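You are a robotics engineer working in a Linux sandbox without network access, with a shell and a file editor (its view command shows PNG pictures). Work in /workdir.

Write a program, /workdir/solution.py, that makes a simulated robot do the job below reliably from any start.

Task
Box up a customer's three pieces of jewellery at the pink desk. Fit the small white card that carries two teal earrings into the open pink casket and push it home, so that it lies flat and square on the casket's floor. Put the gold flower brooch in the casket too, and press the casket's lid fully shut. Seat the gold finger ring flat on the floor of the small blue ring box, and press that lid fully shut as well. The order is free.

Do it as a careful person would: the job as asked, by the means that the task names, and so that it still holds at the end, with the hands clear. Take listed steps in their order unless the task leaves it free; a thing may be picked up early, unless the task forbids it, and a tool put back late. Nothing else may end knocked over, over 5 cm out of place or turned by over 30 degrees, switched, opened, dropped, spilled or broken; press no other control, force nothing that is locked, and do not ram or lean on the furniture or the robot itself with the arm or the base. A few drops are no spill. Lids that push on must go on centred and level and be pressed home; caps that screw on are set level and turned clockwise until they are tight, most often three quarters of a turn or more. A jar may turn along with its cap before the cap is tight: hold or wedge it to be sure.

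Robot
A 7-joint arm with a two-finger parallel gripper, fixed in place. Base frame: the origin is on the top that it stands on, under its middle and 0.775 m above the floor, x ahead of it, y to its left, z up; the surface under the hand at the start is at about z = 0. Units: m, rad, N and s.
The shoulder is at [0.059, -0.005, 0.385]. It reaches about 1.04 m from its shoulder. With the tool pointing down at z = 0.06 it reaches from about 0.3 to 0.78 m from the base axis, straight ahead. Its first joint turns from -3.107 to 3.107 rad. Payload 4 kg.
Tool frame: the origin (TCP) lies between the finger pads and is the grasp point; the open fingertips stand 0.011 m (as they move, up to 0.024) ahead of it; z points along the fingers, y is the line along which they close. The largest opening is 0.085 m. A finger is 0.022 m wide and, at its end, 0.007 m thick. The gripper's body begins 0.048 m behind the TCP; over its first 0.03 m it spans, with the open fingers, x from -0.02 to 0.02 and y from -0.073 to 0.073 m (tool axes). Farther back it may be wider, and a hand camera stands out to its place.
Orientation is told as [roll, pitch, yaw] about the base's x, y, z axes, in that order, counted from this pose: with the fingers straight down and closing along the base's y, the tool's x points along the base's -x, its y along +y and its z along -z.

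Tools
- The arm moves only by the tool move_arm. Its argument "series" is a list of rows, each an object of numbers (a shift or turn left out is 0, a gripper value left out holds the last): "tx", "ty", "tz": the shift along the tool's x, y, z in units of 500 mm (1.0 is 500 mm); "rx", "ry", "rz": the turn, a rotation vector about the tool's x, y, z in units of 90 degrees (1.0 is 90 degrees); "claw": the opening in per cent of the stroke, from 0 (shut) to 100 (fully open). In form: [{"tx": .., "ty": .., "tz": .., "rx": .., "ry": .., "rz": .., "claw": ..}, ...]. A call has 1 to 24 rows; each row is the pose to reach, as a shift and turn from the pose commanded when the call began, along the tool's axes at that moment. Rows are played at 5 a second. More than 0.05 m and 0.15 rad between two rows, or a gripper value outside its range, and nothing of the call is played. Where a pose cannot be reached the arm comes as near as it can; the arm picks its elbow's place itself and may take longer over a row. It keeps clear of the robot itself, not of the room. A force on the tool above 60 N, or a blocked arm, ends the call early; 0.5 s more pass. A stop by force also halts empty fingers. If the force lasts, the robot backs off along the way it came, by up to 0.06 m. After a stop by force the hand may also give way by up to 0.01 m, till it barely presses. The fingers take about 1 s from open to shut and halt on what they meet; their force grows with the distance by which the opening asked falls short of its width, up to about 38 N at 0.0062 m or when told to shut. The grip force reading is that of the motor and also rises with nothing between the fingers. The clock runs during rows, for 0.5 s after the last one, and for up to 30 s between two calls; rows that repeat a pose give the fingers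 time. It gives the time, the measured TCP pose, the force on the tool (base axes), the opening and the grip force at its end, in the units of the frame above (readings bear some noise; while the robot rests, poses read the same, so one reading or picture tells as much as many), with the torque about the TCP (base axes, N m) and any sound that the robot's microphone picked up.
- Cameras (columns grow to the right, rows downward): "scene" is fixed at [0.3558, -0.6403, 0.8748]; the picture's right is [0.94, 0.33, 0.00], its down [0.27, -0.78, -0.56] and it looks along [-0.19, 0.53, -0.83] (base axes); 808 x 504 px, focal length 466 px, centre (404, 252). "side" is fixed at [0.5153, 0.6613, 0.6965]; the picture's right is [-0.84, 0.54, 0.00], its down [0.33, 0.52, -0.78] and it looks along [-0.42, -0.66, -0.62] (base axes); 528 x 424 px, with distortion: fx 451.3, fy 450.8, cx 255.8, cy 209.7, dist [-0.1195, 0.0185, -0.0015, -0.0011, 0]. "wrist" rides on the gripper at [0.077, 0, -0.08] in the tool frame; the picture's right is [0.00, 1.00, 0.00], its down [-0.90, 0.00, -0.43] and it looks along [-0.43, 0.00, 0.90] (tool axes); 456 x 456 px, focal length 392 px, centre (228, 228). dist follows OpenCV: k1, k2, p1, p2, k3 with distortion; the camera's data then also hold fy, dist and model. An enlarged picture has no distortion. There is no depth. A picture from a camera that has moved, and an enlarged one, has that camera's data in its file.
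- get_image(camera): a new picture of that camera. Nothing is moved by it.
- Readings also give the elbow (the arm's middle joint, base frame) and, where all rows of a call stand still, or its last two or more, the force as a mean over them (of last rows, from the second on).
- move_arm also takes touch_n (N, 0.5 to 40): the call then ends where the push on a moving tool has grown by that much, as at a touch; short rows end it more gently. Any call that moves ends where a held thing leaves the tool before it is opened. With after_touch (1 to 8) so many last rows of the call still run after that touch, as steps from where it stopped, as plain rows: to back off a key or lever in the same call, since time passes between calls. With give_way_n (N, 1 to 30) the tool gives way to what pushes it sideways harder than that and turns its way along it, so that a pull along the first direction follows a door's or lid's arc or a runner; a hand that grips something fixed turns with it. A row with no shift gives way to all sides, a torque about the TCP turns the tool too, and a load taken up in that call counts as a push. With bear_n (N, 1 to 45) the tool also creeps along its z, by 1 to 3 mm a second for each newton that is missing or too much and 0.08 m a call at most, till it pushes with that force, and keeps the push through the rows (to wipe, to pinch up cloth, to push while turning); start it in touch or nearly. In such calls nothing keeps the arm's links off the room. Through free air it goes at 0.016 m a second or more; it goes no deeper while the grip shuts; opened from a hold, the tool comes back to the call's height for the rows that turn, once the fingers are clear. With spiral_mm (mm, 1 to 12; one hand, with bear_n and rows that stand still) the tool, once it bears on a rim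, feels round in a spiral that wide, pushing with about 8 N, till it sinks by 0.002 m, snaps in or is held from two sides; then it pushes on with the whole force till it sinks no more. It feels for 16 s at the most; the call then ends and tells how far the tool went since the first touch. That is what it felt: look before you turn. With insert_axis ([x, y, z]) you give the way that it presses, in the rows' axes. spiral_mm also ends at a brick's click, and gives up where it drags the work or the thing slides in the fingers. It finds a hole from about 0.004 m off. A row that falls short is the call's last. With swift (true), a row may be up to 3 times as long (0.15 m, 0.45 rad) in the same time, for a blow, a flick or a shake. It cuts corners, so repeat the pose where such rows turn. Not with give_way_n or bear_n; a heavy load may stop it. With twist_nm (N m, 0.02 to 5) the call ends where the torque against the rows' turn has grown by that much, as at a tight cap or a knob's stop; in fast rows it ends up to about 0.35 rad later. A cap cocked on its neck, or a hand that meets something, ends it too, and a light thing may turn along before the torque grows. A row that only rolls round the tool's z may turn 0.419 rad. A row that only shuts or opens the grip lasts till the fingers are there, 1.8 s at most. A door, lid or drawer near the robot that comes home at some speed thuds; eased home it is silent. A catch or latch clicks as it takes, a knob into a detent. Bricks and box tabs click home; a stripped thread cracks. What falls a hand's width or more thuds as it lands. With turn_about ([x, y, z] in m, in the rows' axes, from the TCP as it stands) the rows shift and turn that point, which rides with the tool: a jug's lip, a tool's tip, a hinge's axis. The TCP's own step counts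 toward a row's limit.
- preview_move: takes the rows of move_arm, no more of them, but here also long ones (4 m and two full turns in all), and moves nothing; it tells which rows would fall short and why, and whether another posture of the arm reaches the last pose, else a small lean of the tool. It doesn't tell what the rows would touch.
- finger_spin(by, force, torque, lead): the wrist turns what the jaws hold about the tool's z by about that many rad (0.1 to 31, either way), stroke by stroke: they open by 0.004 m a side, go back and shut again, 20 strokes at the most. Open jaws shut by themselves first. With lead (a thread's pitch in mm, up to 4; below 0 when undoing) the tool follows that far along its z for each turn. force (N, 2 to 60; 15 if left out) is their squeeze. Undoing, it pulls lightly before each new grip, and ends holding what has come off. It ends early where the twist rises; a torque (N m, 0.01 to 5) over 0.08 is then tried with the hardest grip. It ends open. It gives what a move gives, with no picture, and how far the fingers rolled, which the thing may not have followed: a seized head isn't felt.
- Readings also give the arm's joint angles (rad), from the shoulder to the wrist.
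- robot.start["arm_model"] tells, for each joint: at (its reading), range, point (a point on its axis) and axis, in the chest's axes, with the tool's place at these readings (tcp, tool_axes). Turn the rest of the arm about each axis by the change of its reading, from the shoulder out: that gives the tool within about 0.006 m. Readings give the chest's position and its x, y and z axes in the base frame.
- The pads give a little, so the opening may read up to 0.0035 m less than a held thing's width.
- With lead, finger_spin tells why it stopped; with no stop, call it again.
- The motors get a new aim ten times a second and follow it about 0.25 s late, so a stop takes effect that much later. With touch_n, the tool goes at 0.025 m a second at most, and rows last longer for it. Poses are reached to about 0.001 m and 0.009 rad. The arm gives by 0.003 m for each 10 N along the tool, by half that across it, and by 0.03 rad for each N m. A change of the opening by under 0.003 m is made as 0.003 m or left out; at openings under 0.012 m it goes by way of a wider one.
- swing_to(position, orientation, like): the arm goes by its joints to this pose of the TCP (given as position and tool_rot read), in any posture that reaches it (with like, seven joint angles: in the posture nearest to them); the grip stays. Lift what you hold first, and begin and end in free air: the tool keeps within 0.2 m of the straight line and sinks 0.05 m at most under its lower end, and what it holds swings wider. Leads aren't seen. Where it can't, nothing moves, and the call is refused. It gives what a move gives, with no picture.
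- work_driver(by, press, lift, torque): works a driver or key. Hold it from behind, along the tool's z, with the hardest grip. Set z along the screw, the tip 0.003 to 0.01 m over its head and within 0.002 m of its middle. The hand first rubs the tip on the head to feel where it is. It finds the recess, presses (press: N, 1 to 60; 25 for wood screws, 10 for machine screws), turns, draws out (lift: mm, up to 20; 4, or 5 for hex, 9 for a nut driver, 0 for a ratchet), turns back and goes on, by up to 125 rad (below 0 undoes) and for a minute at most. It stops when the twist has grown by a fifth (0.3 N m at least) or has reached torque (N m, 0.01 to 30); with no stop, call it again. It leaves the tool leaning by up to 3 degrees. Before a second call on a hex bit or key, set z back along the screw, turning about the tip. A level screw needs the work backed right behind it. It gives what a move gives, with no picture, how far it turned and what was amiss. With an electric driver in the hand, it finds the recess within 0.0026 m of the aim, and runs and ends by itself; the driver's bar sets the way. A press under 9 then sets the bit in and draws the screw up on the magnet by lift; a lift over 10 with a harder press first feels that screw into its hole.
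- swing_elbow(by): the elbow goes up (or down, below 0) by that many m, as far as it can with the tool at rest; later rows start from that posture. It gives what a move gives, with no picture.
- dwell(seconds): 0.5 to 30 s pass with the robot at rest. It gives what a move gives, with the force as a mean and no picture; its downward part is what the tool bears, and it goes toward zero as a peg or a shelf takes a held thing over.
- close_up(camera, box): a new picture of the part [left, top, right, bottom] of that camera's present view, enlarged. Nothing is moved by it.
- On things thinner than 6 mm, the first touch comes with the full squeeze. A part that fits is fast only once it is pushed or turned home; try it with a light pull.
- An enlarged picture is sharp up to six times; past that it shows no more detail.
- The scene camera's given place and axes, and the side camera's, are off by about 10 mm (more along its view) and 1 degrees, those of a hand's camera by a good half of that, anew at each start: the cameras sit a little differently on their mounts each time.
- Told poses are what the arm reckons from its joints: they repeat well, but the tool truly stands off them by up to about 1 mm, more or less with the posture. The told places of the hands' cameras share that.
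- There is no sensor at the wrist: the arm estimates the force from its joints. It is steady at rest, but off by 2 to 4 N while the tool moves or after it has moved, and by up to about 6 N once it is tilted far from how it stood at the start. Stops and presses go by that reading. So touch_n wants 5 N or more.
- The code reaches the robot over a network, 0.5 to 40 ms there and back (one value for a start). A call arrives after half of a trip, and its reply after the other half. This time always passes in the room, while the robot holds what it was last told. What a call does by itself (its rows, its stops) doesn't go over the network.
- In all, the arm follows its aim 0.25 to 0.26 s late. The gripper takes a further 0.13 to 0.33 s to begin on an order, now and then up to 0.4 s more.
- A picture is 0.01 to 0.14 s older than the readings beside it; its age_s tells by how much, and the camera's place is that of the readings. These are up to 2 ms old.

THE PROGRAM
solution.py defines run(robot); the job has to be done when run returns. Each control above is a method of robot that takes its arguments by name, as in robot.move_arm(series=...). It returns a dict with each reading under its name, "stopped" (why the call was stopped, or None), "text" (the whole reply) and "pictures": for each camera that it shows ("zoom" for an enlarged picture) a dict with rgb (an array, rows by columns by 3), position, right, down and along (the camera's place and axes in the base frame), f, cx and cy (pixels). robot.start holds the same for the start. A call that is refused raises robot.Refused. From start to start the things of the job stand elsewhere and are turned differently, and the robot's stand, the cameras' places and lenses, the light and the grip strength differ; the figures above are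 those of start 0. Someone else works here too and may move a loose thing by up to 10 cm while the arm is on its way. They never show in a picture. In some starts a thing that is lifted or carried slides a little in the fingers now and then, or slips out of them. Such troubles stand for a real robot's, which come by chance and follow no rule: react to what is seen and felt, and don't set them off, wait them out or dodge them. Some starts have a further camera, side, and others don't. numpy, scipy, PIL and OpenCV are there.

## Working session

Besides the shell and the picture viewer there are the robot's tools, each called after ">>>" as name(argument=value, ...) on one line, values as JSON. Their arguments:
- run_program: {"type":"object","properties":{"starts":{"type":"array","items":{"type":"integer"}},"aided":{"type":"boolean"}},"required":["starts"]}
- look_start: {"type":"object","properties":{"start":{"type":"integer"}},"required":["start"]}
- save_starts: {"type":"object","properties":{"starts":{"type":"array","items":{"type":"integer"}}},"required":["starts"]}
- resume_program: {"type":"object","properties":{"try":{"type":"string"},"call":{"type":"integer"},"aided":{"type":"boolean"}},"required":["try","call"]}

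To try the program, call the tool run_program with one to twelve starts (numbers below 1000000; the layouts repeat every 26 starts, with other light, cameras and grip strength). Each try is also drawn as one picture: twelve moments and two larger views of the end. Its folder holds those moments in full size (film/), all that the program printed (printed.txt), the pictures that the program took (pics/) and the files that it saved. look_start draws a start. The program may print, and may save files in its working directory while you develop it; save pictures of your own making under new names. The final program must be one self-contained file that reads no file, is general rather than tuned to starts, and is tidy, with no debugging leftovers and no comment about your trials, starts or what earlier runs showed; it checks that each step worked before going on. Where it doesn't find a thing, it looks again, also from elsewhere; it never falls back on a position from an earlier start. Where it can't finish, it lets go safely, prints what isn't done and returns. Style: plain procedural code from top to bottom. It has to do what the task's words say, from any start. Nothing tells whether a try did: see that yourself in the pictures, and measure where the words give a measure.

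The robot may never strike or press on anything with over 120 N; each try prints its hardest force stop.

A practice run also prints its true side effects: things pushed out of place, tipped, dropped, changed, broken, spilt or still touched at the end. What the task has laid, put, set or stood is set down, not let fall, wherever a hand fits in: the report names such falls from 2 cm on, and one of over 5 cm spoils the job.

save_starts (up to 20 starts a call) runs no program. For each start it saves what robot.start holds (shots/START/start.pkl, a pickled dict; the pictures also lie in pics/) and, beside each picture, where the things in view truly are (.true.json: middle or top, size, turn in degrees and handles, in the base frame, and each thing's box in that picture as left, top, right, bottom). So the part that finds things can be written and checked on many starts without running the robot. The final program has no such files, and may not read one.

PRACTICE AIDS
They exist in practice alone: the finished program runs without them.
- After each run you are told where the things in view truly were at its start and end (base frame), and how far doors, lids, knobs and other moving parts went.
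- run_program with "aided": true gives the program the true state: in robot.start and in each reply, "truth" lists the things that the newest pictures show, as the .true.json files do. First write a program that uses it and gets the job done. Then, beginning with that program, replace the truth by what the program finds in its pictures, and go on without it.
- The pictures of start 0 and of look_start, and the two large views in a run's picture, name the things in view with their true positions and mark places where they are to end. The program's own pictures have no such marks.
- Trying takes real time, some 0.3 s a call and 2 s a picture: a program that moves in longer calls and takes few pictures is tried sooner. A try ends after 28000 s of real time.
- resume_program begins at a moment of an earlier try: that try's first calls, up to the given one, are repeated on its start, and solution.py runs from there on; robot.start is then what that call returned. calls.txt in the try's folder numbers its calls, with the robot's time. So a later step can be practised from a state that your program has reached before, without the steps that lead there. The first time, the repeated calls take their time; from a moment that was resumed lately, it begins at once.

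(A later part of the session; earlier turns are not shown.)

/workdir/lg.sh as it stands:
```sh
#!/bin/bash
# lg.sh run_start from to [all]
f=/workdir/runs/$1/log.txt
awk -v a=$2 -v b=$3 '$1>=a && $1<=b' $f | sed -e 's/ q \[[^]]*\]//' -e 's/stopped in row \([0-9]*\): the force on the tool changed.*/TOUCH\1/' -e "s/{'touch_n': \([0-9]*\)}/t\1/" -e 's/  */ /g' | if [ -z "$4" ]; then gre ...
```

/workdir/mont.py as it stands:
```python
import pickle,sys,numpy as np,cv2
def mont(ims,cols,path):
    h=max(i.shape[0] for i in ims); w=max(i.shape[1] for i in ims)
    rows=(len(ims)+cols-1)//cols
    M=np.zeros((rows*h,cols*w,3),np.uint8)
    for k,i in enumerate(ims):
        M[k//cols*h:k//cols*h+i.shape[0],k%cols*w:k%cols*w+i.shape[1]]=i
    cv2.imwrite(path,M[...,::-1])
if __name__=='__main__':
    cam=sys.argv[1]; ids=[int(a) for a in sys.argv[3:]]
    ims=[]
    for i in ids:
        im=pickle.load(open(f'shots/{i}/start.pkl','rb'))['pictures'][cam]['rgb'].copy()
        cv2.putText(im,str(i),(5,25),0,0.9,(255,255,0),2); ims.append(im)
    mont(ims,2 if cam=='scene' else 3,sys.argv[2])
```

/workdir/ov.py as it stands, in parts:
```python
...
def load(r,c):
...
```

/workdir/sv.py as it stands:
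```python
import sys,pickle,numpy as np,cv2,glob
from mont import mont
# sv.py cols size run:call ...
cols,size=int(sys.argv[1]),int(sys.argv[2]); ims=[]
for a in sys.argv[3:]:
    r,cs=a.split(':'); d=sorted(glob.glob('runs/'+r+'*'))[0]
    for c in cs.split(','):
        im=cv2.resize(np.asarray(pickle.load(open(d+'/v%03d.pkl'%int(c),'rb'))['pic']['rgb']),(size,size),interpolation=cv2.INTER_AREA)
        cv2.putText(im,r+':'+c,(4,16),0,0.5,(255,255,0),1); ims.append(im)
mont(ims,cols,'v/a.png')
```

>>> run_program(starts=[0,3,4,6,7,8], aided=true)

```text
start 0: the program did not end by itself; ended at 1114 s after 733 calls; force stops 0; side effects: none; picture: runs/013_start0/film.png
truly, at the start (base frame, m): drop earring card middle [0.207, -0.37, 0.005], turned 5.0 degrees; pink trinket casket top [0.283, -0.099, 0.024], turned -45.0 degrees; flower brooch middle [0.211, 0.271, 0.005], turned 106.0 degrees; pink trinket casket lid middle [0.327, -0.055, 0.078], turned to 100.0 degrees (shut 0.0, open 100.0); finger ring middle [0.306, -0.464, 0.003], turned -99.0 degrees; blue ring box top [0.403, -0.191, 0.012], turned -135.0 degrees; blue ring box lid middle [0.431, -0.219, 0.043], turned to 100.0 degrees (shut 0.0, open 100.0); owl picture tile middle [0.509, -0.306, 0.14], turned -138.0 degrees; rose picture tile middle [0.586, -0.229, 0.14], turned -127.0 degrees; cash register seven key middle [0.53, -0.403, 0.155], slid to -0.0 (shut 0.0, open 0.003); church picture tile middle [0.431, -0.384, 0.14], turned -133.0 degrees; cash register four key middle [0.5, -0.433, 0.142], slid to -0.0 (shut 0.0, open 0.003); cash register eight key middle [0.559, -0.433, 0.155], slid to -0.0 (shut 0.0, open 0.003); lace box lid middle [0.492, -0.306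, 0.082], turned -133.0 degrees; cash register five key middle [0.529, -0.462, 0.142], slid to -0.0 (shut 0.0, open 0.003); cash register one key middle [0.47, -0.463, 0.129], slid to -0.0 (shut 0.0, open 0.003)
truly, at the end (base frame, m): drop earring card middle [0.207, -0.37, 0.005], turned 5.0 degrees; flower brooch middle [0.26, -0.074, 0.029], turned -18.0 degrees; pink trinket casket lid middle [0.327, -0.055, 0.078], turned to 100.0 degrees (shut 0.0, open 100.0); finger ring middle [0.404, -0.191, 0.015], turned -105.0 degrees; blue ring box top [0.404, -0.19, 0.012], turned -136.0 degrees; blue ring box lid middle [0.403, -0.19, 0.033], turned to -0.0 degrees (shut 0.0, open 100.0); church picture tile middle [0.431, -0.384, 0.14], turned -133.0 degrees; cash register four key middle [0.5, -0.433, 0.142], slid to -0.0 (shut 0.0, open 0.003); owl picture tile middle [0.509, -0.306, 0.14], turned -138.0 degrees; cash register one key middle [0.47, -0.463, 0.129], slid to -0.0 (shut 0.0, open 0.003); cash register seven key middle [0.53, -0.403, 0.155], slid to -0.0 (shut 0.0, open 0.003); lace box lid middle [0.492, -0.306, 0.082], turned -133.0 degrees; cash register five key middle [0.529, -0.462, 0.142], slid to -0.0 (shut 0.0, open 0.003); cash register two key middle [0.5, -0.492, 0.129], slid to -0.0 (shut 0.0, open 0.003); cash register eight key middle [0.559, -0.433, 0.155], slid to -0.0 (shut 0.0, open 0.003); cash register six key middle [0.559, -0.492, 0.142], slid to -0.0 (shut 0.0, open 0.003)
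truly, parts that move: pink trinket casket lid turns from 0 (shut) to 100 (open) degrees: 100 at the start, 100 to 100 on the way, 100 at the end; blue ring box lid turns from 0 (shut) to 100 (open) degrees: 100 at the start, -0 to 100 on the way, -0 at the end; cash register seven key slides from 0 (shut) to 3 (open) mm: -0 at the start, -0 to -0 on the way, -0 at the end; cash register four key slides from 0 (shut) to 3 (open) mm: -0 at the start, -0 to -0 on the way, -0 at the end; cash register eight key slides from 0 (shut) to 3 (open) mm: -0 at the start, -0 to -0 on the way, -0 at the end; cash register five key slides from 0 (shut) to 3 (open) mm: -0 at the start, -0 to -0 on the way, -0 at the end; cash register one key slides from 0 (shut) to 3 (open) mm: -0 at the start, -0 to -0 on the way, -0 at the end; card terminal ok key slides from 0 (shut) to 3 (open) mm: -0 at the start, -0 to -0 on the way, -0 at the end
[105] find: the card was not found
[128] pack: the ring did not reach the floor of the ring box
[142] pack: the ring did not reach the floor of the ring box
[174] pack: the fingers met something over the ring
[196] pack: the fingers met something over the ring
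[219] pack: the fingers met something over the ring
[244] pack: the fingers met something over the ring
[280] pack: the ring did not reach the floor of the ring box
[377] pack: the fingers closed to 0 mm, which is not the brooch
[507] pack: the card was not found
[523] pack: swing_to was refused: it found no way there; nothing moved
[595] pack: the card was not found
[665] pack: the card was not found

start 3: the program ran to its end; ended at 377 s after 248 calls; force stops 0; side effects: none; picture: runs/013_start3/film.png
truly, at the start (base frame, m): drop earring card middle [0.359, -0.484, 0.005], turned 120.0 degrees; pink trinket casket top [0.283, -0.099, 0.024], turned -45.0 degrees; flower brooch middle [0.354, 0.028, 0.005], turned 19.0 degrees; pink trinket casket lid middle [0.327, -0.055, 0.078], turned to 100.0 degrees (shut 0.0, open 100.0); finger ring middle [0.311, -0.332, 0.003], turned 135.0 degrees; blue ring box top [0.403, -0.191, 0.012], turned -135.0 degrees; blue ring box lid middle [0.431, -0.219, 0.043], turned to 100.0 degrees (shut 0.0, open 100.0); wire bead necklace middle [0.643, -0.03, 0.163], turned 155.0 degrees; wire bead necklace middle [0.676, -0.077, 0.172], turned -115.0 degrees; wire bead necklace middle [0.667, -0.097, 0.163], turned -115.0 degrees; marker cap middle [0.497, 0.114, 0.164], turned -135.0 degrees; hand gel cap middle [0.569, -0.11, 0.097], turned -135.0 degrees; wire bead necklace middle [0.7, -0.026, 0.181], turned 65.0 degrees; wire bead necklace middle [0.709, -0.006, 0.181], turned 65.0 degrees; rose picture tile middle [0.586, -0.229, 0.14], turned -127.0 degrees; wire bead necklace middle [0.733, -0.073, 0.172], turned -25.0 degrees
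truly, at the end (base frame, m): drop earring card middle [0.293, -0.11, 0.029], turned 135.0 degrees; pink trinket casket top [0.283, -0.099, 0.024], turned -45.0 degrees; flower brooch middle [0.259, -0.076, 0.029], turned -97.0 degrees; pink trinket casket lid middle [0.283, -0.099, 0.057], turned to -0.0 degrees (shut 0.0, open 100.0); finger ring middle [0.404, -0.193, 0.015], turned -171.0 degrees; blue ring box top [0.403, -0.191, 0.012], turned -135.0 degrees; blue ring box lid middle [0.403, -0.191, 0.033], turned to -0.0 degrees (shut 0.0, open 100.0); trinket casket middle [0.283, -0.099, 0.02], turned -45.0 degrees; card terminal ok key middle [0.389, -0.031, 0.02], slid to -0.0 (shut 0.0, open 0.003); ring box middle [0.403, -0.191, 0.01], turned -135.0 degrees; card terminal middle [0.442, -0.046, 0.021], turned -127.0 degrees; marker cap middle [0.497, 0.114, 0.164], turned -135.0 degrees; owl picture tile middle [0.509, -0.306, 0.14], turned -138.0 degrees; size marker middle [0.411, 0.05, 0.009], turned -85.0 degrees; hand gel cap middle [0.569, -0.11, 0.097], turned -135.0 degrees; size marker middle [0.455, 0.026, 0.009], turned -115.0 degrees
truly, parts that move: pink trinket casket lid turns from 0 (shut) to 100 (open) degrees: 100 at the start, -0 to 100 on the way, -0 at the end; blue ring box lid turns from 0 (shut) to 100 (open) degrees: 100 at the start, -0 to 100 on the way, -0 at the end; card terminal ok key slides from 0 (shut) to 3 (open) mm: -0 at the start, -0 to -0 on the way, -0 at the end; cash register seven key slides from 0 (shut) to 3 (open) mm: -0 at the start, -0 to -0 on the way, -0 at the end; cash register four key slides from 0 (shut) to 3 (open) mm: -0 at the start, -0 to -0 on the way, -0 at the end; cash register eight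 key slides from 0 (shut) to 3 (open) mm: -0 at the start, -0 to -0 on the way, -0 at the end; cash register one key slides from 0 (shut) to 3 (open) mm: -0 at the start, -0 to -0 on the way, -0 at the end; cash register two key slides from 0 (shut) to 3 (open) mm: -0 at the start, -0 to -0 on the way, -0 at the end
[129] find: the card was not found
[248] All three pieces are packed and both lids are shut.

start 4: the program ran to its end; ended at 325 s after 219 calls; force stops 0; side effects: none; picture: runs/013_start4/film.png
truly, at the start (base frame, m): drop earring card middle [-0.002, -0.328, 0.005], turned -108.0 degrees; pink trinket casket top [0.13, -0.27, 0.024], turned -90.0 degrees; flower brooch middle [0.172, 0.052, 0.005], turned 118.0 degrees; pink trinket casket lid middle [0.193, -0.27, 0.078], turned to 100.0 degrees (shut 0.0, open 100.0); finger ring middle [0.077, -0.391, 0.003], turned 172.0 degrees; blue ring box top [0.15, -0.42, 0.012], turned 180.0 degrees; blue ring box lid middle [0.15, -0.46, 0.043], turned to 100.0 degrees (shut 0.0, open 100.0); church picture tile middle [0.033, -0.576, 0.14], turned -178.0 degrees; cash register one key middle [0.005, -0.66, 0.129], slid to -0.0 (shut 0.0, open 0.003); cash register four key middle [0.047, -0.66, 0.142], slid to -0.0 (shut 0.0, open 0.003); owl picture tile middle [0.143, -0.576, 0.14], turned 177.0 degrees; cash register seven key middle [0.089, -0.66, 0.155], slid to -0.0 (shut 0.0, open 0.003); cash register two key middle [0.005, -0.701, 0.129], slid to -0.0 (shut 0.0, open 0.003); cash register five key middle [0.047, -0.701, 0.142], slid to -0.0 (shut 0.0, open 0.003); lace box lid middle [0.132, -0.564, 0.082], turned -178.0 degrees; cash register eight key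 middle [0.089, -0.701, 0.155], slid to -0.0 (shut 0.0, open 0.003)
truly, at the end (base frame, m): drop earring card middle [0.129, -0.281, 0.029], turned -90.0 degrees; pink trinket casket top [0.13, -0.27, 0.024], turned -90.0 degrees; flower brooch middle [0.132, -0.234, 0.029], turned -67.0 degrees; pink trinket casket lid middle [0.13, -0.27, 0.057], turned to -0.0 degrees (shut 0.0, open 100.0); finger ring middle [0.149, -0.421, 0.015], turned -125.0 degrees; blue ring box top [0.15, -0.42, 0.012], turned -180.0 degrees; blue ring box lid middle [0.15, -0.42, 0.033], turned to -0.0 degrees (shut 0.0, open 100.0); trinket casket middle [0.13, -0.27, 0.02], turned -90.0 degrees; card terminal ok key middle [0.253, -0.297, 0.02], slid to -0.0 (shut 0.0, open 0.003); ring box middle [0.15, -0.42, 0.01], turned -180.0 degrees; card terminal middle [0.28, -0.345, 0.021], turned -172.0 degrees; marker cap middle [0.432, -0.271, 0.164], turned 180.0 degrees; size marker middle [0.326, -0.256, 0.009], turned -130.0 degrees; owl picture tile middle [0.143, -0.576, 0.14], turned 177.0 degrees; hand gel cap middle [0.324, -0.48, 0.097], turned 180.0 degrees; size marker middle [0.34, -0.303, 0.009], turned -160.0 degrees
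truly, parts that move: pink trinket casket lid turns from 0 (shut) to 100 (open) degrees: 100 at the start, -0 to 100 on the way, -0 at the end; blue ring box lid turns from 0 (shut) to 100 (open) degrees: 100 at the start, -0 to 100 on the way, -0 at the end; cash register one key slides from 0 (shut) to 3 (open) mm: -0 at the start, -0 to -0 on the way, -0 at the end; cash register four key slides from 0 (shut) to 3 (open) mm: -0 at the start, -0 to -0 on the way, -0 at the end; cash register seven key slides from 0 (shut) to 3 (open) mm: -0 at the start, -0 to -0 on the way, -0 at the end; cash register two key slides from 0 (shut) to 3 (open) mm: -0 at the start, -0 to -0 on the way, -0 at the end; cash register five key slides from 0 (shut) to 3 (open) mm: -0 at the start, -0 to -0 on the way, -0 at the end; cash register eight key slides from 0 (shut) to 3 (open) mm: -0 at the start, -0 to -0 on the way, -0 at the end
[55] pack: the fingers closed to 0 mm, which is not the ring
[164] pack: the card slipped out of the fingers
[219] All three pieces are packed and both lids are shut.

start 6: the program ran to its end; ended at 290 s after 191 calls; force stops 0; side effects: none; picture: runs/013_start6/film.png
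truly, at the start (base frame, m): drop earring card middle [0.021, -0.197, 0.005], turned 95.0 degrees; pink trinket casket top [0.13, -0.27, 0.024], turned -90.0 degrees; flower brooch middle [0.186, -0.157, 0.005], turned 92.0 degrees; pink trinket casket lid middle [0.193, -0.27, 0.078], turned to 100.0 degrees (shut 0.0, open 100.0); finger ring middle [0.03, -0.253, 0.003], turned 24.0 degrees; blue ring box top [0.15, -0.42, 0.012], turned 180.0 degrees; blue ring box lid middle [0.15, -0.46, 0.043], turned to 100.0 degrees (shut 0.0, open 100.0); church picture tile middle [0.033, -0.576, 0.14], turned -178.0 degrees; owl picture tile middle [0.143, -0.576, 0.14], turned 177.0 degrees; cash register four key middle [0.047, -0.66, 0.142], slid to -0.0 (shut 0.0, open 0.003); cash register seven key middle [0.089, -0.66, 0.155], slid to -0.0 (shut 0.0, open 0.003); cash register one key middle [0.005, -0.66, 0.129], slid to -0.0 (shut 0.0, open 0.003); lace box lid middle [0.132, -0.564, 0.082], turned -178.0 degrees; cash register five key middle [0.047, -0.701, 0.142], slid to -0.0 (shut 0.0, open 0.003); cash register eight key middle [0.089, -0.701, 0.155], slid to -0.0 (shut 0.0, open 0.003); cash register two key middle [0.005, -0.701, 0.129], slid to -0.0 (shut 0.0, open 0.003)
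truly, at the end (base frame, m): drop earring card middle [0.13, -0.282, 0.029], turned 89.0 degrees; pink trinket casket top [0.13, -0.27, 0.024], turned -90.0 degrees; flower brooch middle [0.132, -0.235, 0.029], turned -112.0 degrees; pink trinket casket lid middle [0.13, -0.27, 0.057], turned to -0.0 degrees (shut 0.0, open 100.0); finger ring middle [0.149, -0.422, 0.015], turned 120.0 degrees; blue ring box top [0.149, -0.42, 0.012], turned 180.0 degrees; blue ring box lid middle [0.149, -0.42, 0.033], turned to -0.0 degrees (shut 0.0, open 100.0); trinket casket middle [0.13, -0.27, 0.02], turned -90.0 degrees; card terminal ok key middle [0.253, -0.297, 0.02], slid to -0.0 (shut 0.0, open 0.003); ring box middle [0.149, -0.42, 0.01], turned 180.0 degrees; card terminal middle [0.28, -0.345, 0.021], turned -172.0 degrees; marker cap middle [0.432, -0.271, 0.164], turned 180.0 degrees; owl picture tile middle [0.143, -0.576, 0.14], turned 177.0 degrees; size marker middle [0.326, -0.256, 0.009], turned -130.0 degrees; hand gel cap middle [0.324, -0.48, 0.097], turned 180.0 degrees; church picture tile middle [0.033, -0.576, 0.14], turned -178.0 degrees
truly, parts that move: pink trinket casket lid turns from 0 (shut) to 100 (open) degrees: 100 at the start, -0 to 100 on the way, -0 at the end; blue ring box lid turns from 0 (shut) to 100 (open) degrees: 100 at the start, -0 to 100 on the way, -0 at the end; cash register four key slides from 0 (shut) to 3 (open) mm: -0 at the start, -0 to -0 on the way, -0 at the end; cash register seven key slides from 0 (shut) to 3 (open) mm: -0 at the start, -0 to -0 on the way, -0 at the end; cash register one key slides from 0 (shut) to 3 (open) mm: -0 at the start, -0 to -0 on the way, -0 at the end; cash register five key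 slides from 0 (shut) to 3 (open) mm: -0 at the start, -0 to -0 on the way, -0 at the end; cash register eight key slides from 0 (shut) to 3 (open) mm: -0 at the start, -0 to -0 on the way, -0 at the end; cash register two key slides from 0 (shut) to 3 (open) mm: -0 at the start, -0 to -0 on the way, -0 at the end
[51] pack: the fingers closed to 0 mm, which is not the ring
[70] pack: the fingers closed to 0 mm, which is not the ring
[191] All three pieces are packed and both lids are shut.

start 7: the program ran to its end; ended at 297 s after 193 calls; force stops 0; side effects: none; picture: runs/013_start7/film.png
truly, at the start (base frame, m): drop earring card middle [0.023, -0.336, 0.005], turned -94.0 degrees; pink trinket casket top [0.13, -0.27, 0.024], turned -90.0 degrees; flower brooch middle [0.214, 0.046, 0.005], turned 0.0 degrees; pink trinket casket lid middle [0.193, -0.27, 0.078], turned to 100.0 degrees (shut 0.0, open 100.0); finger ring middle [0.037, -0.259, 0.003], turned 18.0 degrees; blue ring box top [0.15, -0.42, 0.012], turned 180.0 degrees; blue ring box lid middle [0.15, -0.46, 0.043], turned to 100.0 degrees (shut 0.0, open 100.0); marker cap middle [0.432, -0.271, 0.164], turned 180.0 degrees; pompom pen middle [0.467, -0.251, 0.103], turned 180.0 degrees; marker pen middle [0.432, -0.271, 0.087], turned 180.0 degrees; pencil middle [0.46, -0.285, 0.079], turned 180.0 degrees; wire bead necklace middle [0.433, -0.476, 0.163], turned 110.0 degrees; pen pot middle [0.452, -0.263, 0.055], turned 180.0 degrees; hand gel cap middle [0.324, -0.48, 0.097], turned 180.0 degrees; card terminal ok key middle [0.253, -0.297, 0.02], slid to -0.0 (shut 0.0, open 0.003); nail varnish middle [0.387, -0.181, 0.04], turned 180.0 degrees
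truly, at the end (base frame, m): drop earring card middle [0.128, -0.281, 0.029], turned -90.0 degrees; pink trinket casket top [0.13, -0.269, 0.024], turned -90.0 degrees; flower brooch middle [0.134, -0.233, 0.029], turned 157.0 degrees; pink trinket casket lid middle [0.13, -0.269, 0.057], turned to -0.0 degrees (shut 0.0, open 100.0); finger ring middle [0.151, -0.42, 0.015], turned -44.0 degrees; blue ring box top [0.151, -0.42, 0.012], turned 180.0 degrees; blue ring box lid middle [0.151, -0.42, 0.033], turned to -0.0 degrees (shut 0.0, open 100.0); trinket casket middle [0.13, -0.269, 0.02], turned -90.0 degrees; card terminal ok key middle [0.253, -0.297, 0.02], slid to -0.0 (shut 0.0, open 0.003); ring box middle [0.151, -0.42, 0.01], turned 180.0 degrees; card terminal middle [0.28, -0.345, 0.021], turned -172.0 degrees; marker cap middle [0.432, -0.271, 0.164], turned 180.0 degrees; owl picture tile middle [0.143, -0.576, 0.14], turned 177.0 degrees; size marker middle [0.326, -0.256, 0.009], turned -130.0 degrees; hand gel cap middle [0.324, -0.48, 0.097], turned 180.0 degrees; size marker middle [0.34, -0.303, 0.009], turned -160.0 degrees
truly, parts that move: pink trinket casket lid turns from 0 (shut) to 100 (open) degrees: 100 at the start, -0 to 100 on the way, -0 at the end; blue ring box lid turns from 0 (shut) to 100 (open) degrees: 100 at the start, -0 to 100 on the way, -0 at the end; card terminal ok key slides from 0 (shut) to 3 (open) mm: -0 at the start, -0 to -0 on the way, -0 at the end; cash register seven key slides from 0 (shut) to 3 (open) mm: -0 at the start, -0 to -0 on the way, -0 at the end; cash register four key slides from 0 (shut) to 3 (open) mm: -0 at the start, -0 to -0 on the way, -0 at the end; cash register one key slides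 from 0 (shut) to 3 (open) mm: -0 at the start, -0 to -0 on the way, -0 at the end; pink desk middle drawer slides from 0 (shut) to 220 (open) mm: 0 at the start, 0 to 0 on the way, 0 at the end; pink desk upper left drawer slides from 0 (shut) to 220 (open) mm: 0 at the start, 0 to 0 on the way, 0 at the end
[98] pack: the fingers closed to 0 mm, which is not the brooch
[193] All three pieces are packed and both lids are shut.

start 8: the program ran to its end; ended at 1128 s after 869 calls; force stops 1, the hardest at 71 N; side effects: pink casket was pushed out of place; picture: runs/013_start8/film.png
truly, at the start (base frame, m): drop earring card middle [0.306, -0.458, 0.005], turned 167.0 degrees; pink trinket casket top [0.283, -0.099, 0.024], turned -45.0 degrees; flower brooch middle [0.229, 0.034, 0.005], turned -40.0 degrees; pink trinket casket lid middle [0.327, -0.055, 0.078], turned to 100.0 degrees (shut 0.0, open 100.0); finger ring middle [0.221, -0.221, 0.003], turned -56.0 degrees; blue ring box top [0.403, -0.191, 0.012], turned -135.0 degrees; blue ring box lid middle [0.431, -0.219, 0.043], turned to 100.0 degrees (shut 0.0, open 100.0); church picture tile middle [0.431, -0.384, 0.14], turned -133.0 degrees; cash register four key middle [0.5, -0.433, 0.142], slid to -0.0 (shut 0.0, open 0.003); cash register one key middle [0.47, -0.463, 0.129], slid to -0.0 (shut 0.0, open 0.003); cash register seven key middle [0.53, -0.403, 0.155], slid to -0.0 (shut 0.0, open 0.003); owl picture tile middle [0.509, -0.306, 0.14], turned -138.0 degrees; cash register five key middle [0.529, -0.462, 0.142], slid to -0.0 (shut 0.0, open 0.003); cash register two key middle [0.5, -0.492, 0.129], slid to -0.0 (shut 0.0, open 0.003); cash register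 eight key middle [0.559, -0.433, 0.155], slid to -0.0 (shut 0.0, open 0.003); lace box lid middle [0.492, -0.306, 0.082], turned -133.0 degrees
truly, at the end (base frame, m): drop earring card middle [0.303, 0.026, 0.029], turned -114.0 degrees; flower brooch middle [0.315, 0.069, 0.029], turned 85.0 degrees; pink trinket casket lid middle [0.354, 0.032, 0.084], turned to 68.7 degrees (shut 0.0, open 100.0); finger ring middle [0.398, -0.198, 0.019], turned 77.0 degrees; blue ring box top [0.403, -0.191, 0.012], turned -135.0 degrees; blue ring box lid middle [0.403, -0.191, 0.033], turned to -0.0 degrees (shut 0.0, open 100.0); marker cap middle [0.497, 0.114, 0.164], turned -135.0 degrees; hand gel cap middle [0.569, -0.11, 0.097], turned -135.0 degrees; card terminal ok key middle [0.393, -0.02, 0.02], slid to -0.0 (shut 0.0, open 0.003); card terminal middle [0.447, -0.031, 0.021], turned -123.0 degrees; wire bead necklace middle [0.643, -0.03, 0.163], turned 155.0 degrees; pompom pen middle [0.508, 0.153, 0.103], turned -135.0 degrees; rose picture tile middle [0.586, -0.229, 0.14], turned -127.0 degrees; marker pen middle [0.497, 0.114, 0.087], turned -135.0 degrees; size marker middle [0.455, 0.026, 0.009], turned -115.0 degrees; hand gel bottle middle [0.569, -0.11, 0.05], turned -135.0 degrees
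truly, parts that move: pink trinket casket lid turns from 0 (shut) to 100 (open) degrees: 100 at the start, 68.7 to 100 on the way, 68.7 at the end; blue ring box lid turns from 0 (shut) to 100 (open) degrees: 100 at the start, -0 to 100 on the way, -0 at the end; cash register four key slides from 0 (shut) to 3 (open) mm: -0 at the start, -0 to -0 on the way, -0 at the end; cash register one key slides from 0 (shut) to 3 (open) mm: -0 at the start, -0 to -0 on the way, -0 at the end; cash register seven key slides from 0 (shut) to 3 (open) mm: -0 at the start, -0 to -0 on the way, -0 at the end; cash register five key slides from 0 (shut) to 3 (open) mm: -0 at the start, -0 to -0 on the way, -0 at the end; cash register two key slides from 0 (shut) to 3 (open) mm: -0 at the start, -0 to -0 on the way, -0 at the end; cash register eight key slides from 0 (shut) to 3 (open) mm: -0 at the start, -0 to -0 on the way, -0 at the end
[66] pack: the fingers closed to 0 mm, which is not the ring
[89] pack: the ring slipped out of the fingers
[131] pack: the fingers met something over the ring
[145] pack: the fingers met something over the ring
[168] pack: the ring slipped out of the fingers
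[261] pack: the brooch did not reach the floor of the casket
[282] pack: the brooch did not reach the floor of the casket
[378] pack: the fingers met something over the card
[407] pack: the card slipped out of the fingers
[436] pack: things did not stay where they were seen
[467] pack: things did not stay where they were seen
[497] pack: the arm could not reach its pose
[629] pack: the card was not found
[751] pack: the casket was not found
[868] pack: the casket was not found
[869] Not done: the card is not packed; the casket is not shut.
```

```bash
cd /workdir; tail -5 runs/013_start0/printed.txt; tail -5 runs/013_start0/log.txt | cut -c1-200; tail -3 runs/013_start0/calls.txt; tail -1 runs/013_start*/log.txt; ./lg.sh 013_start0 0 110 | cut -c1-150
```

```text
[377] pack: the fingers closed to 0 mm, which is not the brooch
[507] pack: the card was not found
[523] pack: swing_to was refused: it found no way there; nothing moved
[595] pack: the card was not found
[665] pack: the card was not found
727 1077.3   choose 0.00 own 0.00 crowd [0.] head 30 pitch 17 roll -0 r 0.430 az -46 tw 76
728 1078.9     move 4  [ 0.4368 -0.2647  0.2603] w 0.0 F [ 0.2 -0.2  0.6] q [-0.77  0.47  0.06  1.8  -0.42  0.85  1.62]  
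729 1078.9   choose 0.14 own 0.12 crowd [0.] head -15 pitch 7 roll -0 r 0.376 az -68 tw 53
730 1081.9     move 7  [ 0.2367 -0.3591  0.265 ] w 0.0 F [0.2 0.5 0.4] q [-0.91  0.35  0.38  1.97 -0.33  0.8   1.22]  
731 1081.9   choose 0.12 own 0.12 crowd [0.] head -0 pitch 7 roll -0 r 0.443 az -54 tw 54
730 1081.9 s move_arm
731 1081.9 s get_image
732 1114.0 s move_arm
 0 0.0 >> survey
 21 23.6 fix [-0.0029 0.0023 0.0027 -0.0051 -0.0003 0.0027]
 21 23.6 >> find ring box
 21 23.6 choose 0.00 own 0.00 crowd [0.] head -30 pitch 15 roll -0 r 0.260 az -29 tw -1
 25 30.7 scan ring box score 1.27 [ 0.4033 -0.1903 5.4978] err [0.3 0.7 0. ] z0.012
 25 30.7 edges ring box crisp 0.98 moved [ 0.3 0.2 -0.2] err [ 0.5 0.9 -0.2] z0.012
 25 30.7 >> find casket
 25 30.7 choose 0.10 own 0.00 crowd [0.] head 255 pitch 15 roll -0 r 0.260 az 7 tw -112
 28 35.9 scan casket score 1.48 [ 0.2853 -0.0983 0.7854] err [2.3 0.7 0. ] z0.024
 28 35.9 edges casket crisp 0.81 moved [-0.6 -0.9 -0.4] err [ 1.7 -0.2 -0.4] z0.024
 28 35.9 >> find ring
 28 35.9 choose 0.13 own 0.12 crowd [0.] head -15 pitch 5 roll -0 r 0.294 az 87 tw -102
 32 41.3 scan ring score 0.79 [0.1142 0.2858 0. ] err [-191.8 749.8 9. ] z0.003
 32 41.3 >> find brooch
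 32 41.3 choose 0.00 own 0.00 crowd [0.] head -15 pitch 15 roll -0 r 0.306 az 86 tw -101
 36 43.4 scan brooch score 0.92 [0.2105 0.2711 0. ] err [ -0.5 0.1 164. ] z0.005
 36 43.4 >> find card
 36 43.4 choose 0.00 own 0.00 crowd [0.] head 255 pitch 17 roll -0 r 0.384 az -8 tw -97
 40 52.9 choose 0.01 own 0.00 crowd [0.] head 255 pitch 17 roll -0 r 0.264 az 8 tw -113
 43 55.5 choose 0.13 own 0.12 crowd [0.] head -30 pitch 7 roll -0 r 0.262 az 85 tw -115
 45 58.8 choose 0.13 own 0.12 crowd [0.] head -45 pitch 7 roll -0 r 0.309 az 61 tw -106
 48 61.3 choose 0.01 own 0.00 crowd [0.] head -30 pitch 17 roll -0 r 0.435 az 82 tw -112
 51 64.0 choose 0.33 own 0.31 crowd [0.] head -62 pitch 7 roll -12 r 0.258 az 56 tw -117
 54 67.2 choose 0.32 own 0.31 crowd [0.] head -77 pitch 7 roll -12 r 0.342 az 34 tw -110
 57 69.8 choose 0.13 own 0.12 crowd [0.] head -45 pitch 17 roll -0 r 0.394 az 60 tw -105
 61 74.9 choose 0.01 own 0.00 crowd [0.] head -30 pitch 17 roll -0 r 0.466 az 68 tw -98
 63 76.7 choose 0.18 own 0.13 crowd [0.] head -15 pitch 7 roll -0 r 0.290 az 27 tw -42
 67 80.9 choose 0.66 own 0.29 crowd [0.] head 51 pitch 28 roll 11 r 0.248 az -94 tw 142
 70 86.1 choose 0.17 own 0.00 crowd [0.] head 105 pitch 17 roll -0 r 0.256 az -32 tw 137
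 72 88.8 choose 0.17 own 0.14 crowd [0.] head 90 pitch 17 roll -0 r 0.332 az -25 tw 115
 74 90.5 choose 0.17 own 0.13 crowd [0.] head 90 pitch 7 roll -0 r 0.427 az 10 tw 80
 76 92.8 choose 0.21 own 0.19 crowd [0.] head 4 pitch 18 roll 11 r 0.252 az -108 tw 110
 79 99.1 choose 0.27 own 0.25 crowd [0.] head 19 pitch 18 roll 11 r 0.282 az -74 tw 91
 81 101.2 choose 0.00 own 0.00 crowd [0.] head 75 pitch 17 roll -0 r 0.407 az -20 tw 95
 83 104.6 choose 0.15 own 0.12 crowd [0.] head 30 pitch 7 roll -0 r 0.299 az -28 tw 58
 86 107.6 choose 0.13 own 0.12 crowd [0.] head 30 pitch 7 roll -0 r 0.408 az -20 tw 50
 88 109.3 choose 0.20 own 0.18 crowd [0.] head -41 pitch 18 roll 11 r 0.258 az -118 tw 75
 91 114.7 choose 0.18 own 0.18 crowd [0.] head -11 pitch 18 roll 11 r 0.320 az -87 tw 74
 94 117.5 choose 0.19 own 0.18 crowd [0.] head 19 pitch 18 roll 11 r 0.438 az -63 tw 80
 96 119.4 choose 0.10 own 0.09 crowd [0.] head 15 pitch 17 roll -0 r 0.396 az -44 tw 59
100 122.5 choose 0.13 own 0.12 crowd [0.] head -15 pitch 7 roll -0 r 0.376 az -68 tw 53
103 125.7 choose 0.38 own 0.35 crowd [0.] head -43 pitch 7 roll 12 r 0.455 az -66 tw 22
105 127.8 PRINT find: the card was not found
105 127.8 >> back_off
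105 127.8 >> pick ring
105 127.8 choose 2.59 own 2.28 crowd [0. 0.] head -50 pitch 10 roll -0 r 0.327 az 87 tw -137tail: option used in invalid context -- 1
```

View /workdir/runs/013_start0/film.png

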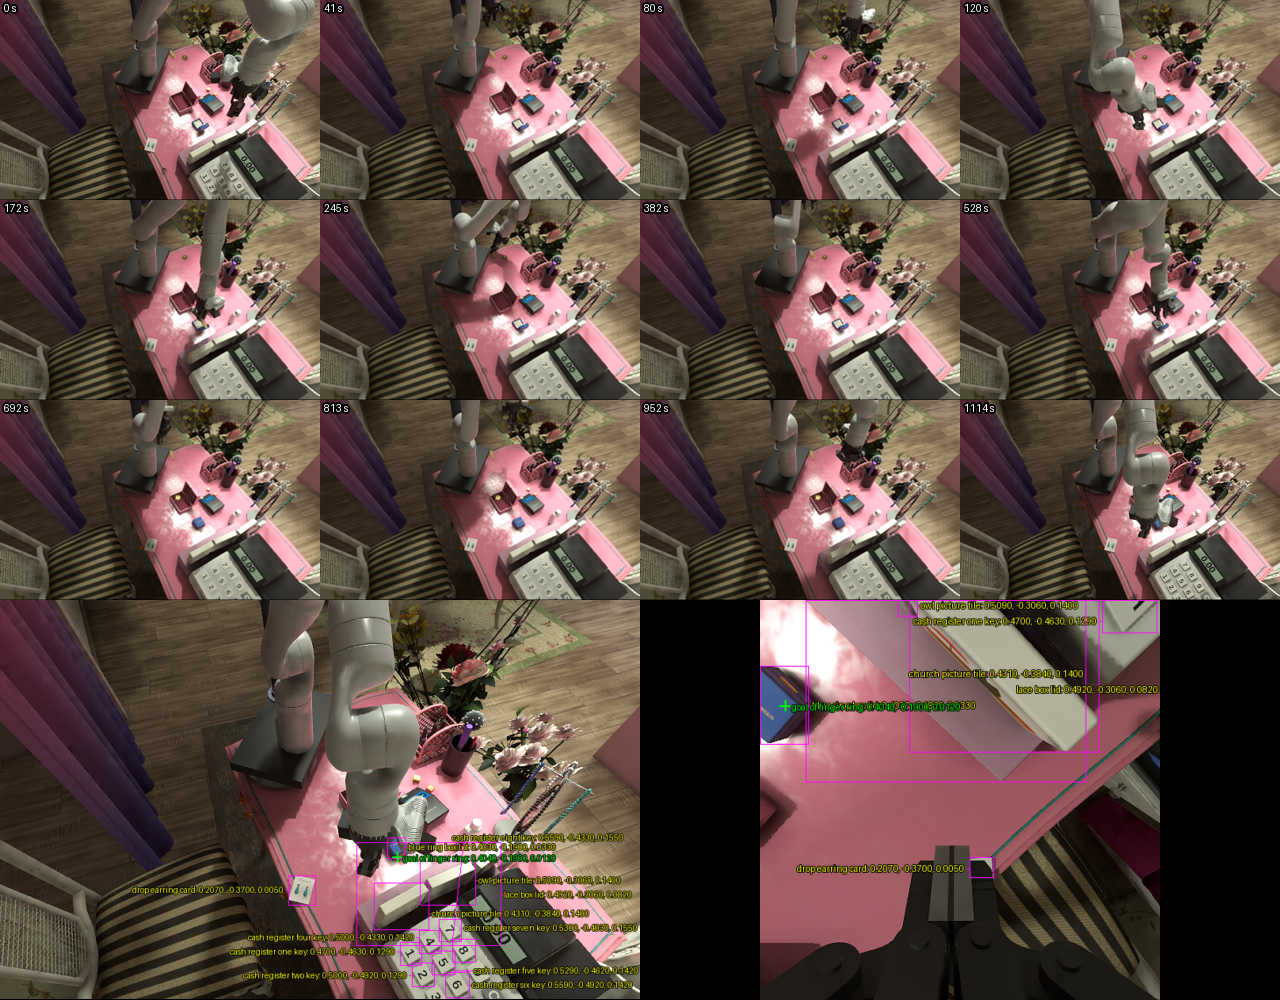

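```bash
cd /workdir && cat > mp.py <<'EOF'
import sys,pickle,numpy as np,cv2,glob
from mont import mont
ims=[]
for r in sys.argv[1:]:
    f='runs/%s/map.pkl'%r
    m=pickle.load(open(f,'rb'))
    c=m['carved']; im=cv2.applyColorMap((c/0.24*255).astype(np.uint8),cv2.COLORMAP_JET)[...,::-1].copy()
    e=cv2.morphologyEx(m['desk'].astype(np.uint8),cv2.MORPH_GRADIENT,np.ones((2,2),np.uint8))>0; im[e]=255
    im=cv2.resize(im[::-1,::-1][:260],None,fx=1.5,fy=1.5,interpolation=cv2.INTER_NEAREST); cv2.putText(im,r,(4,16),0,0.5,(255,255,0),1); ims.append(im)
mont(ims,2,'v/b.png')
EOF
ls runs/013_start0/*.pkl | head -20 | xargs -n1 basename | tr '\n' ' '; ls runs/013_start0/map.pkl; python3 mp.py 013_start3 013_start8; python3 sv.py 5 300 013_start0:$(ls runs/013_start0/v*.pkl | head -15 | sed 's/.*v0*\([0-9]*\).pkl/\1/' | paste -sd,)
```

```text
v004.pkl v006.pkl v009.pkl v012.pkl v015.pkl v017.pkl v019.pkl v021.pkl v024.pkl v025.pkl v027.pkl v028.pkl v031.pkl v032.pkl v035.pkl v036.pkl v040.pkl v043.pkl v045.pkl v048.pkl ls: cannot access 'runs/013_start0/map.pkl': No such file or directory
```

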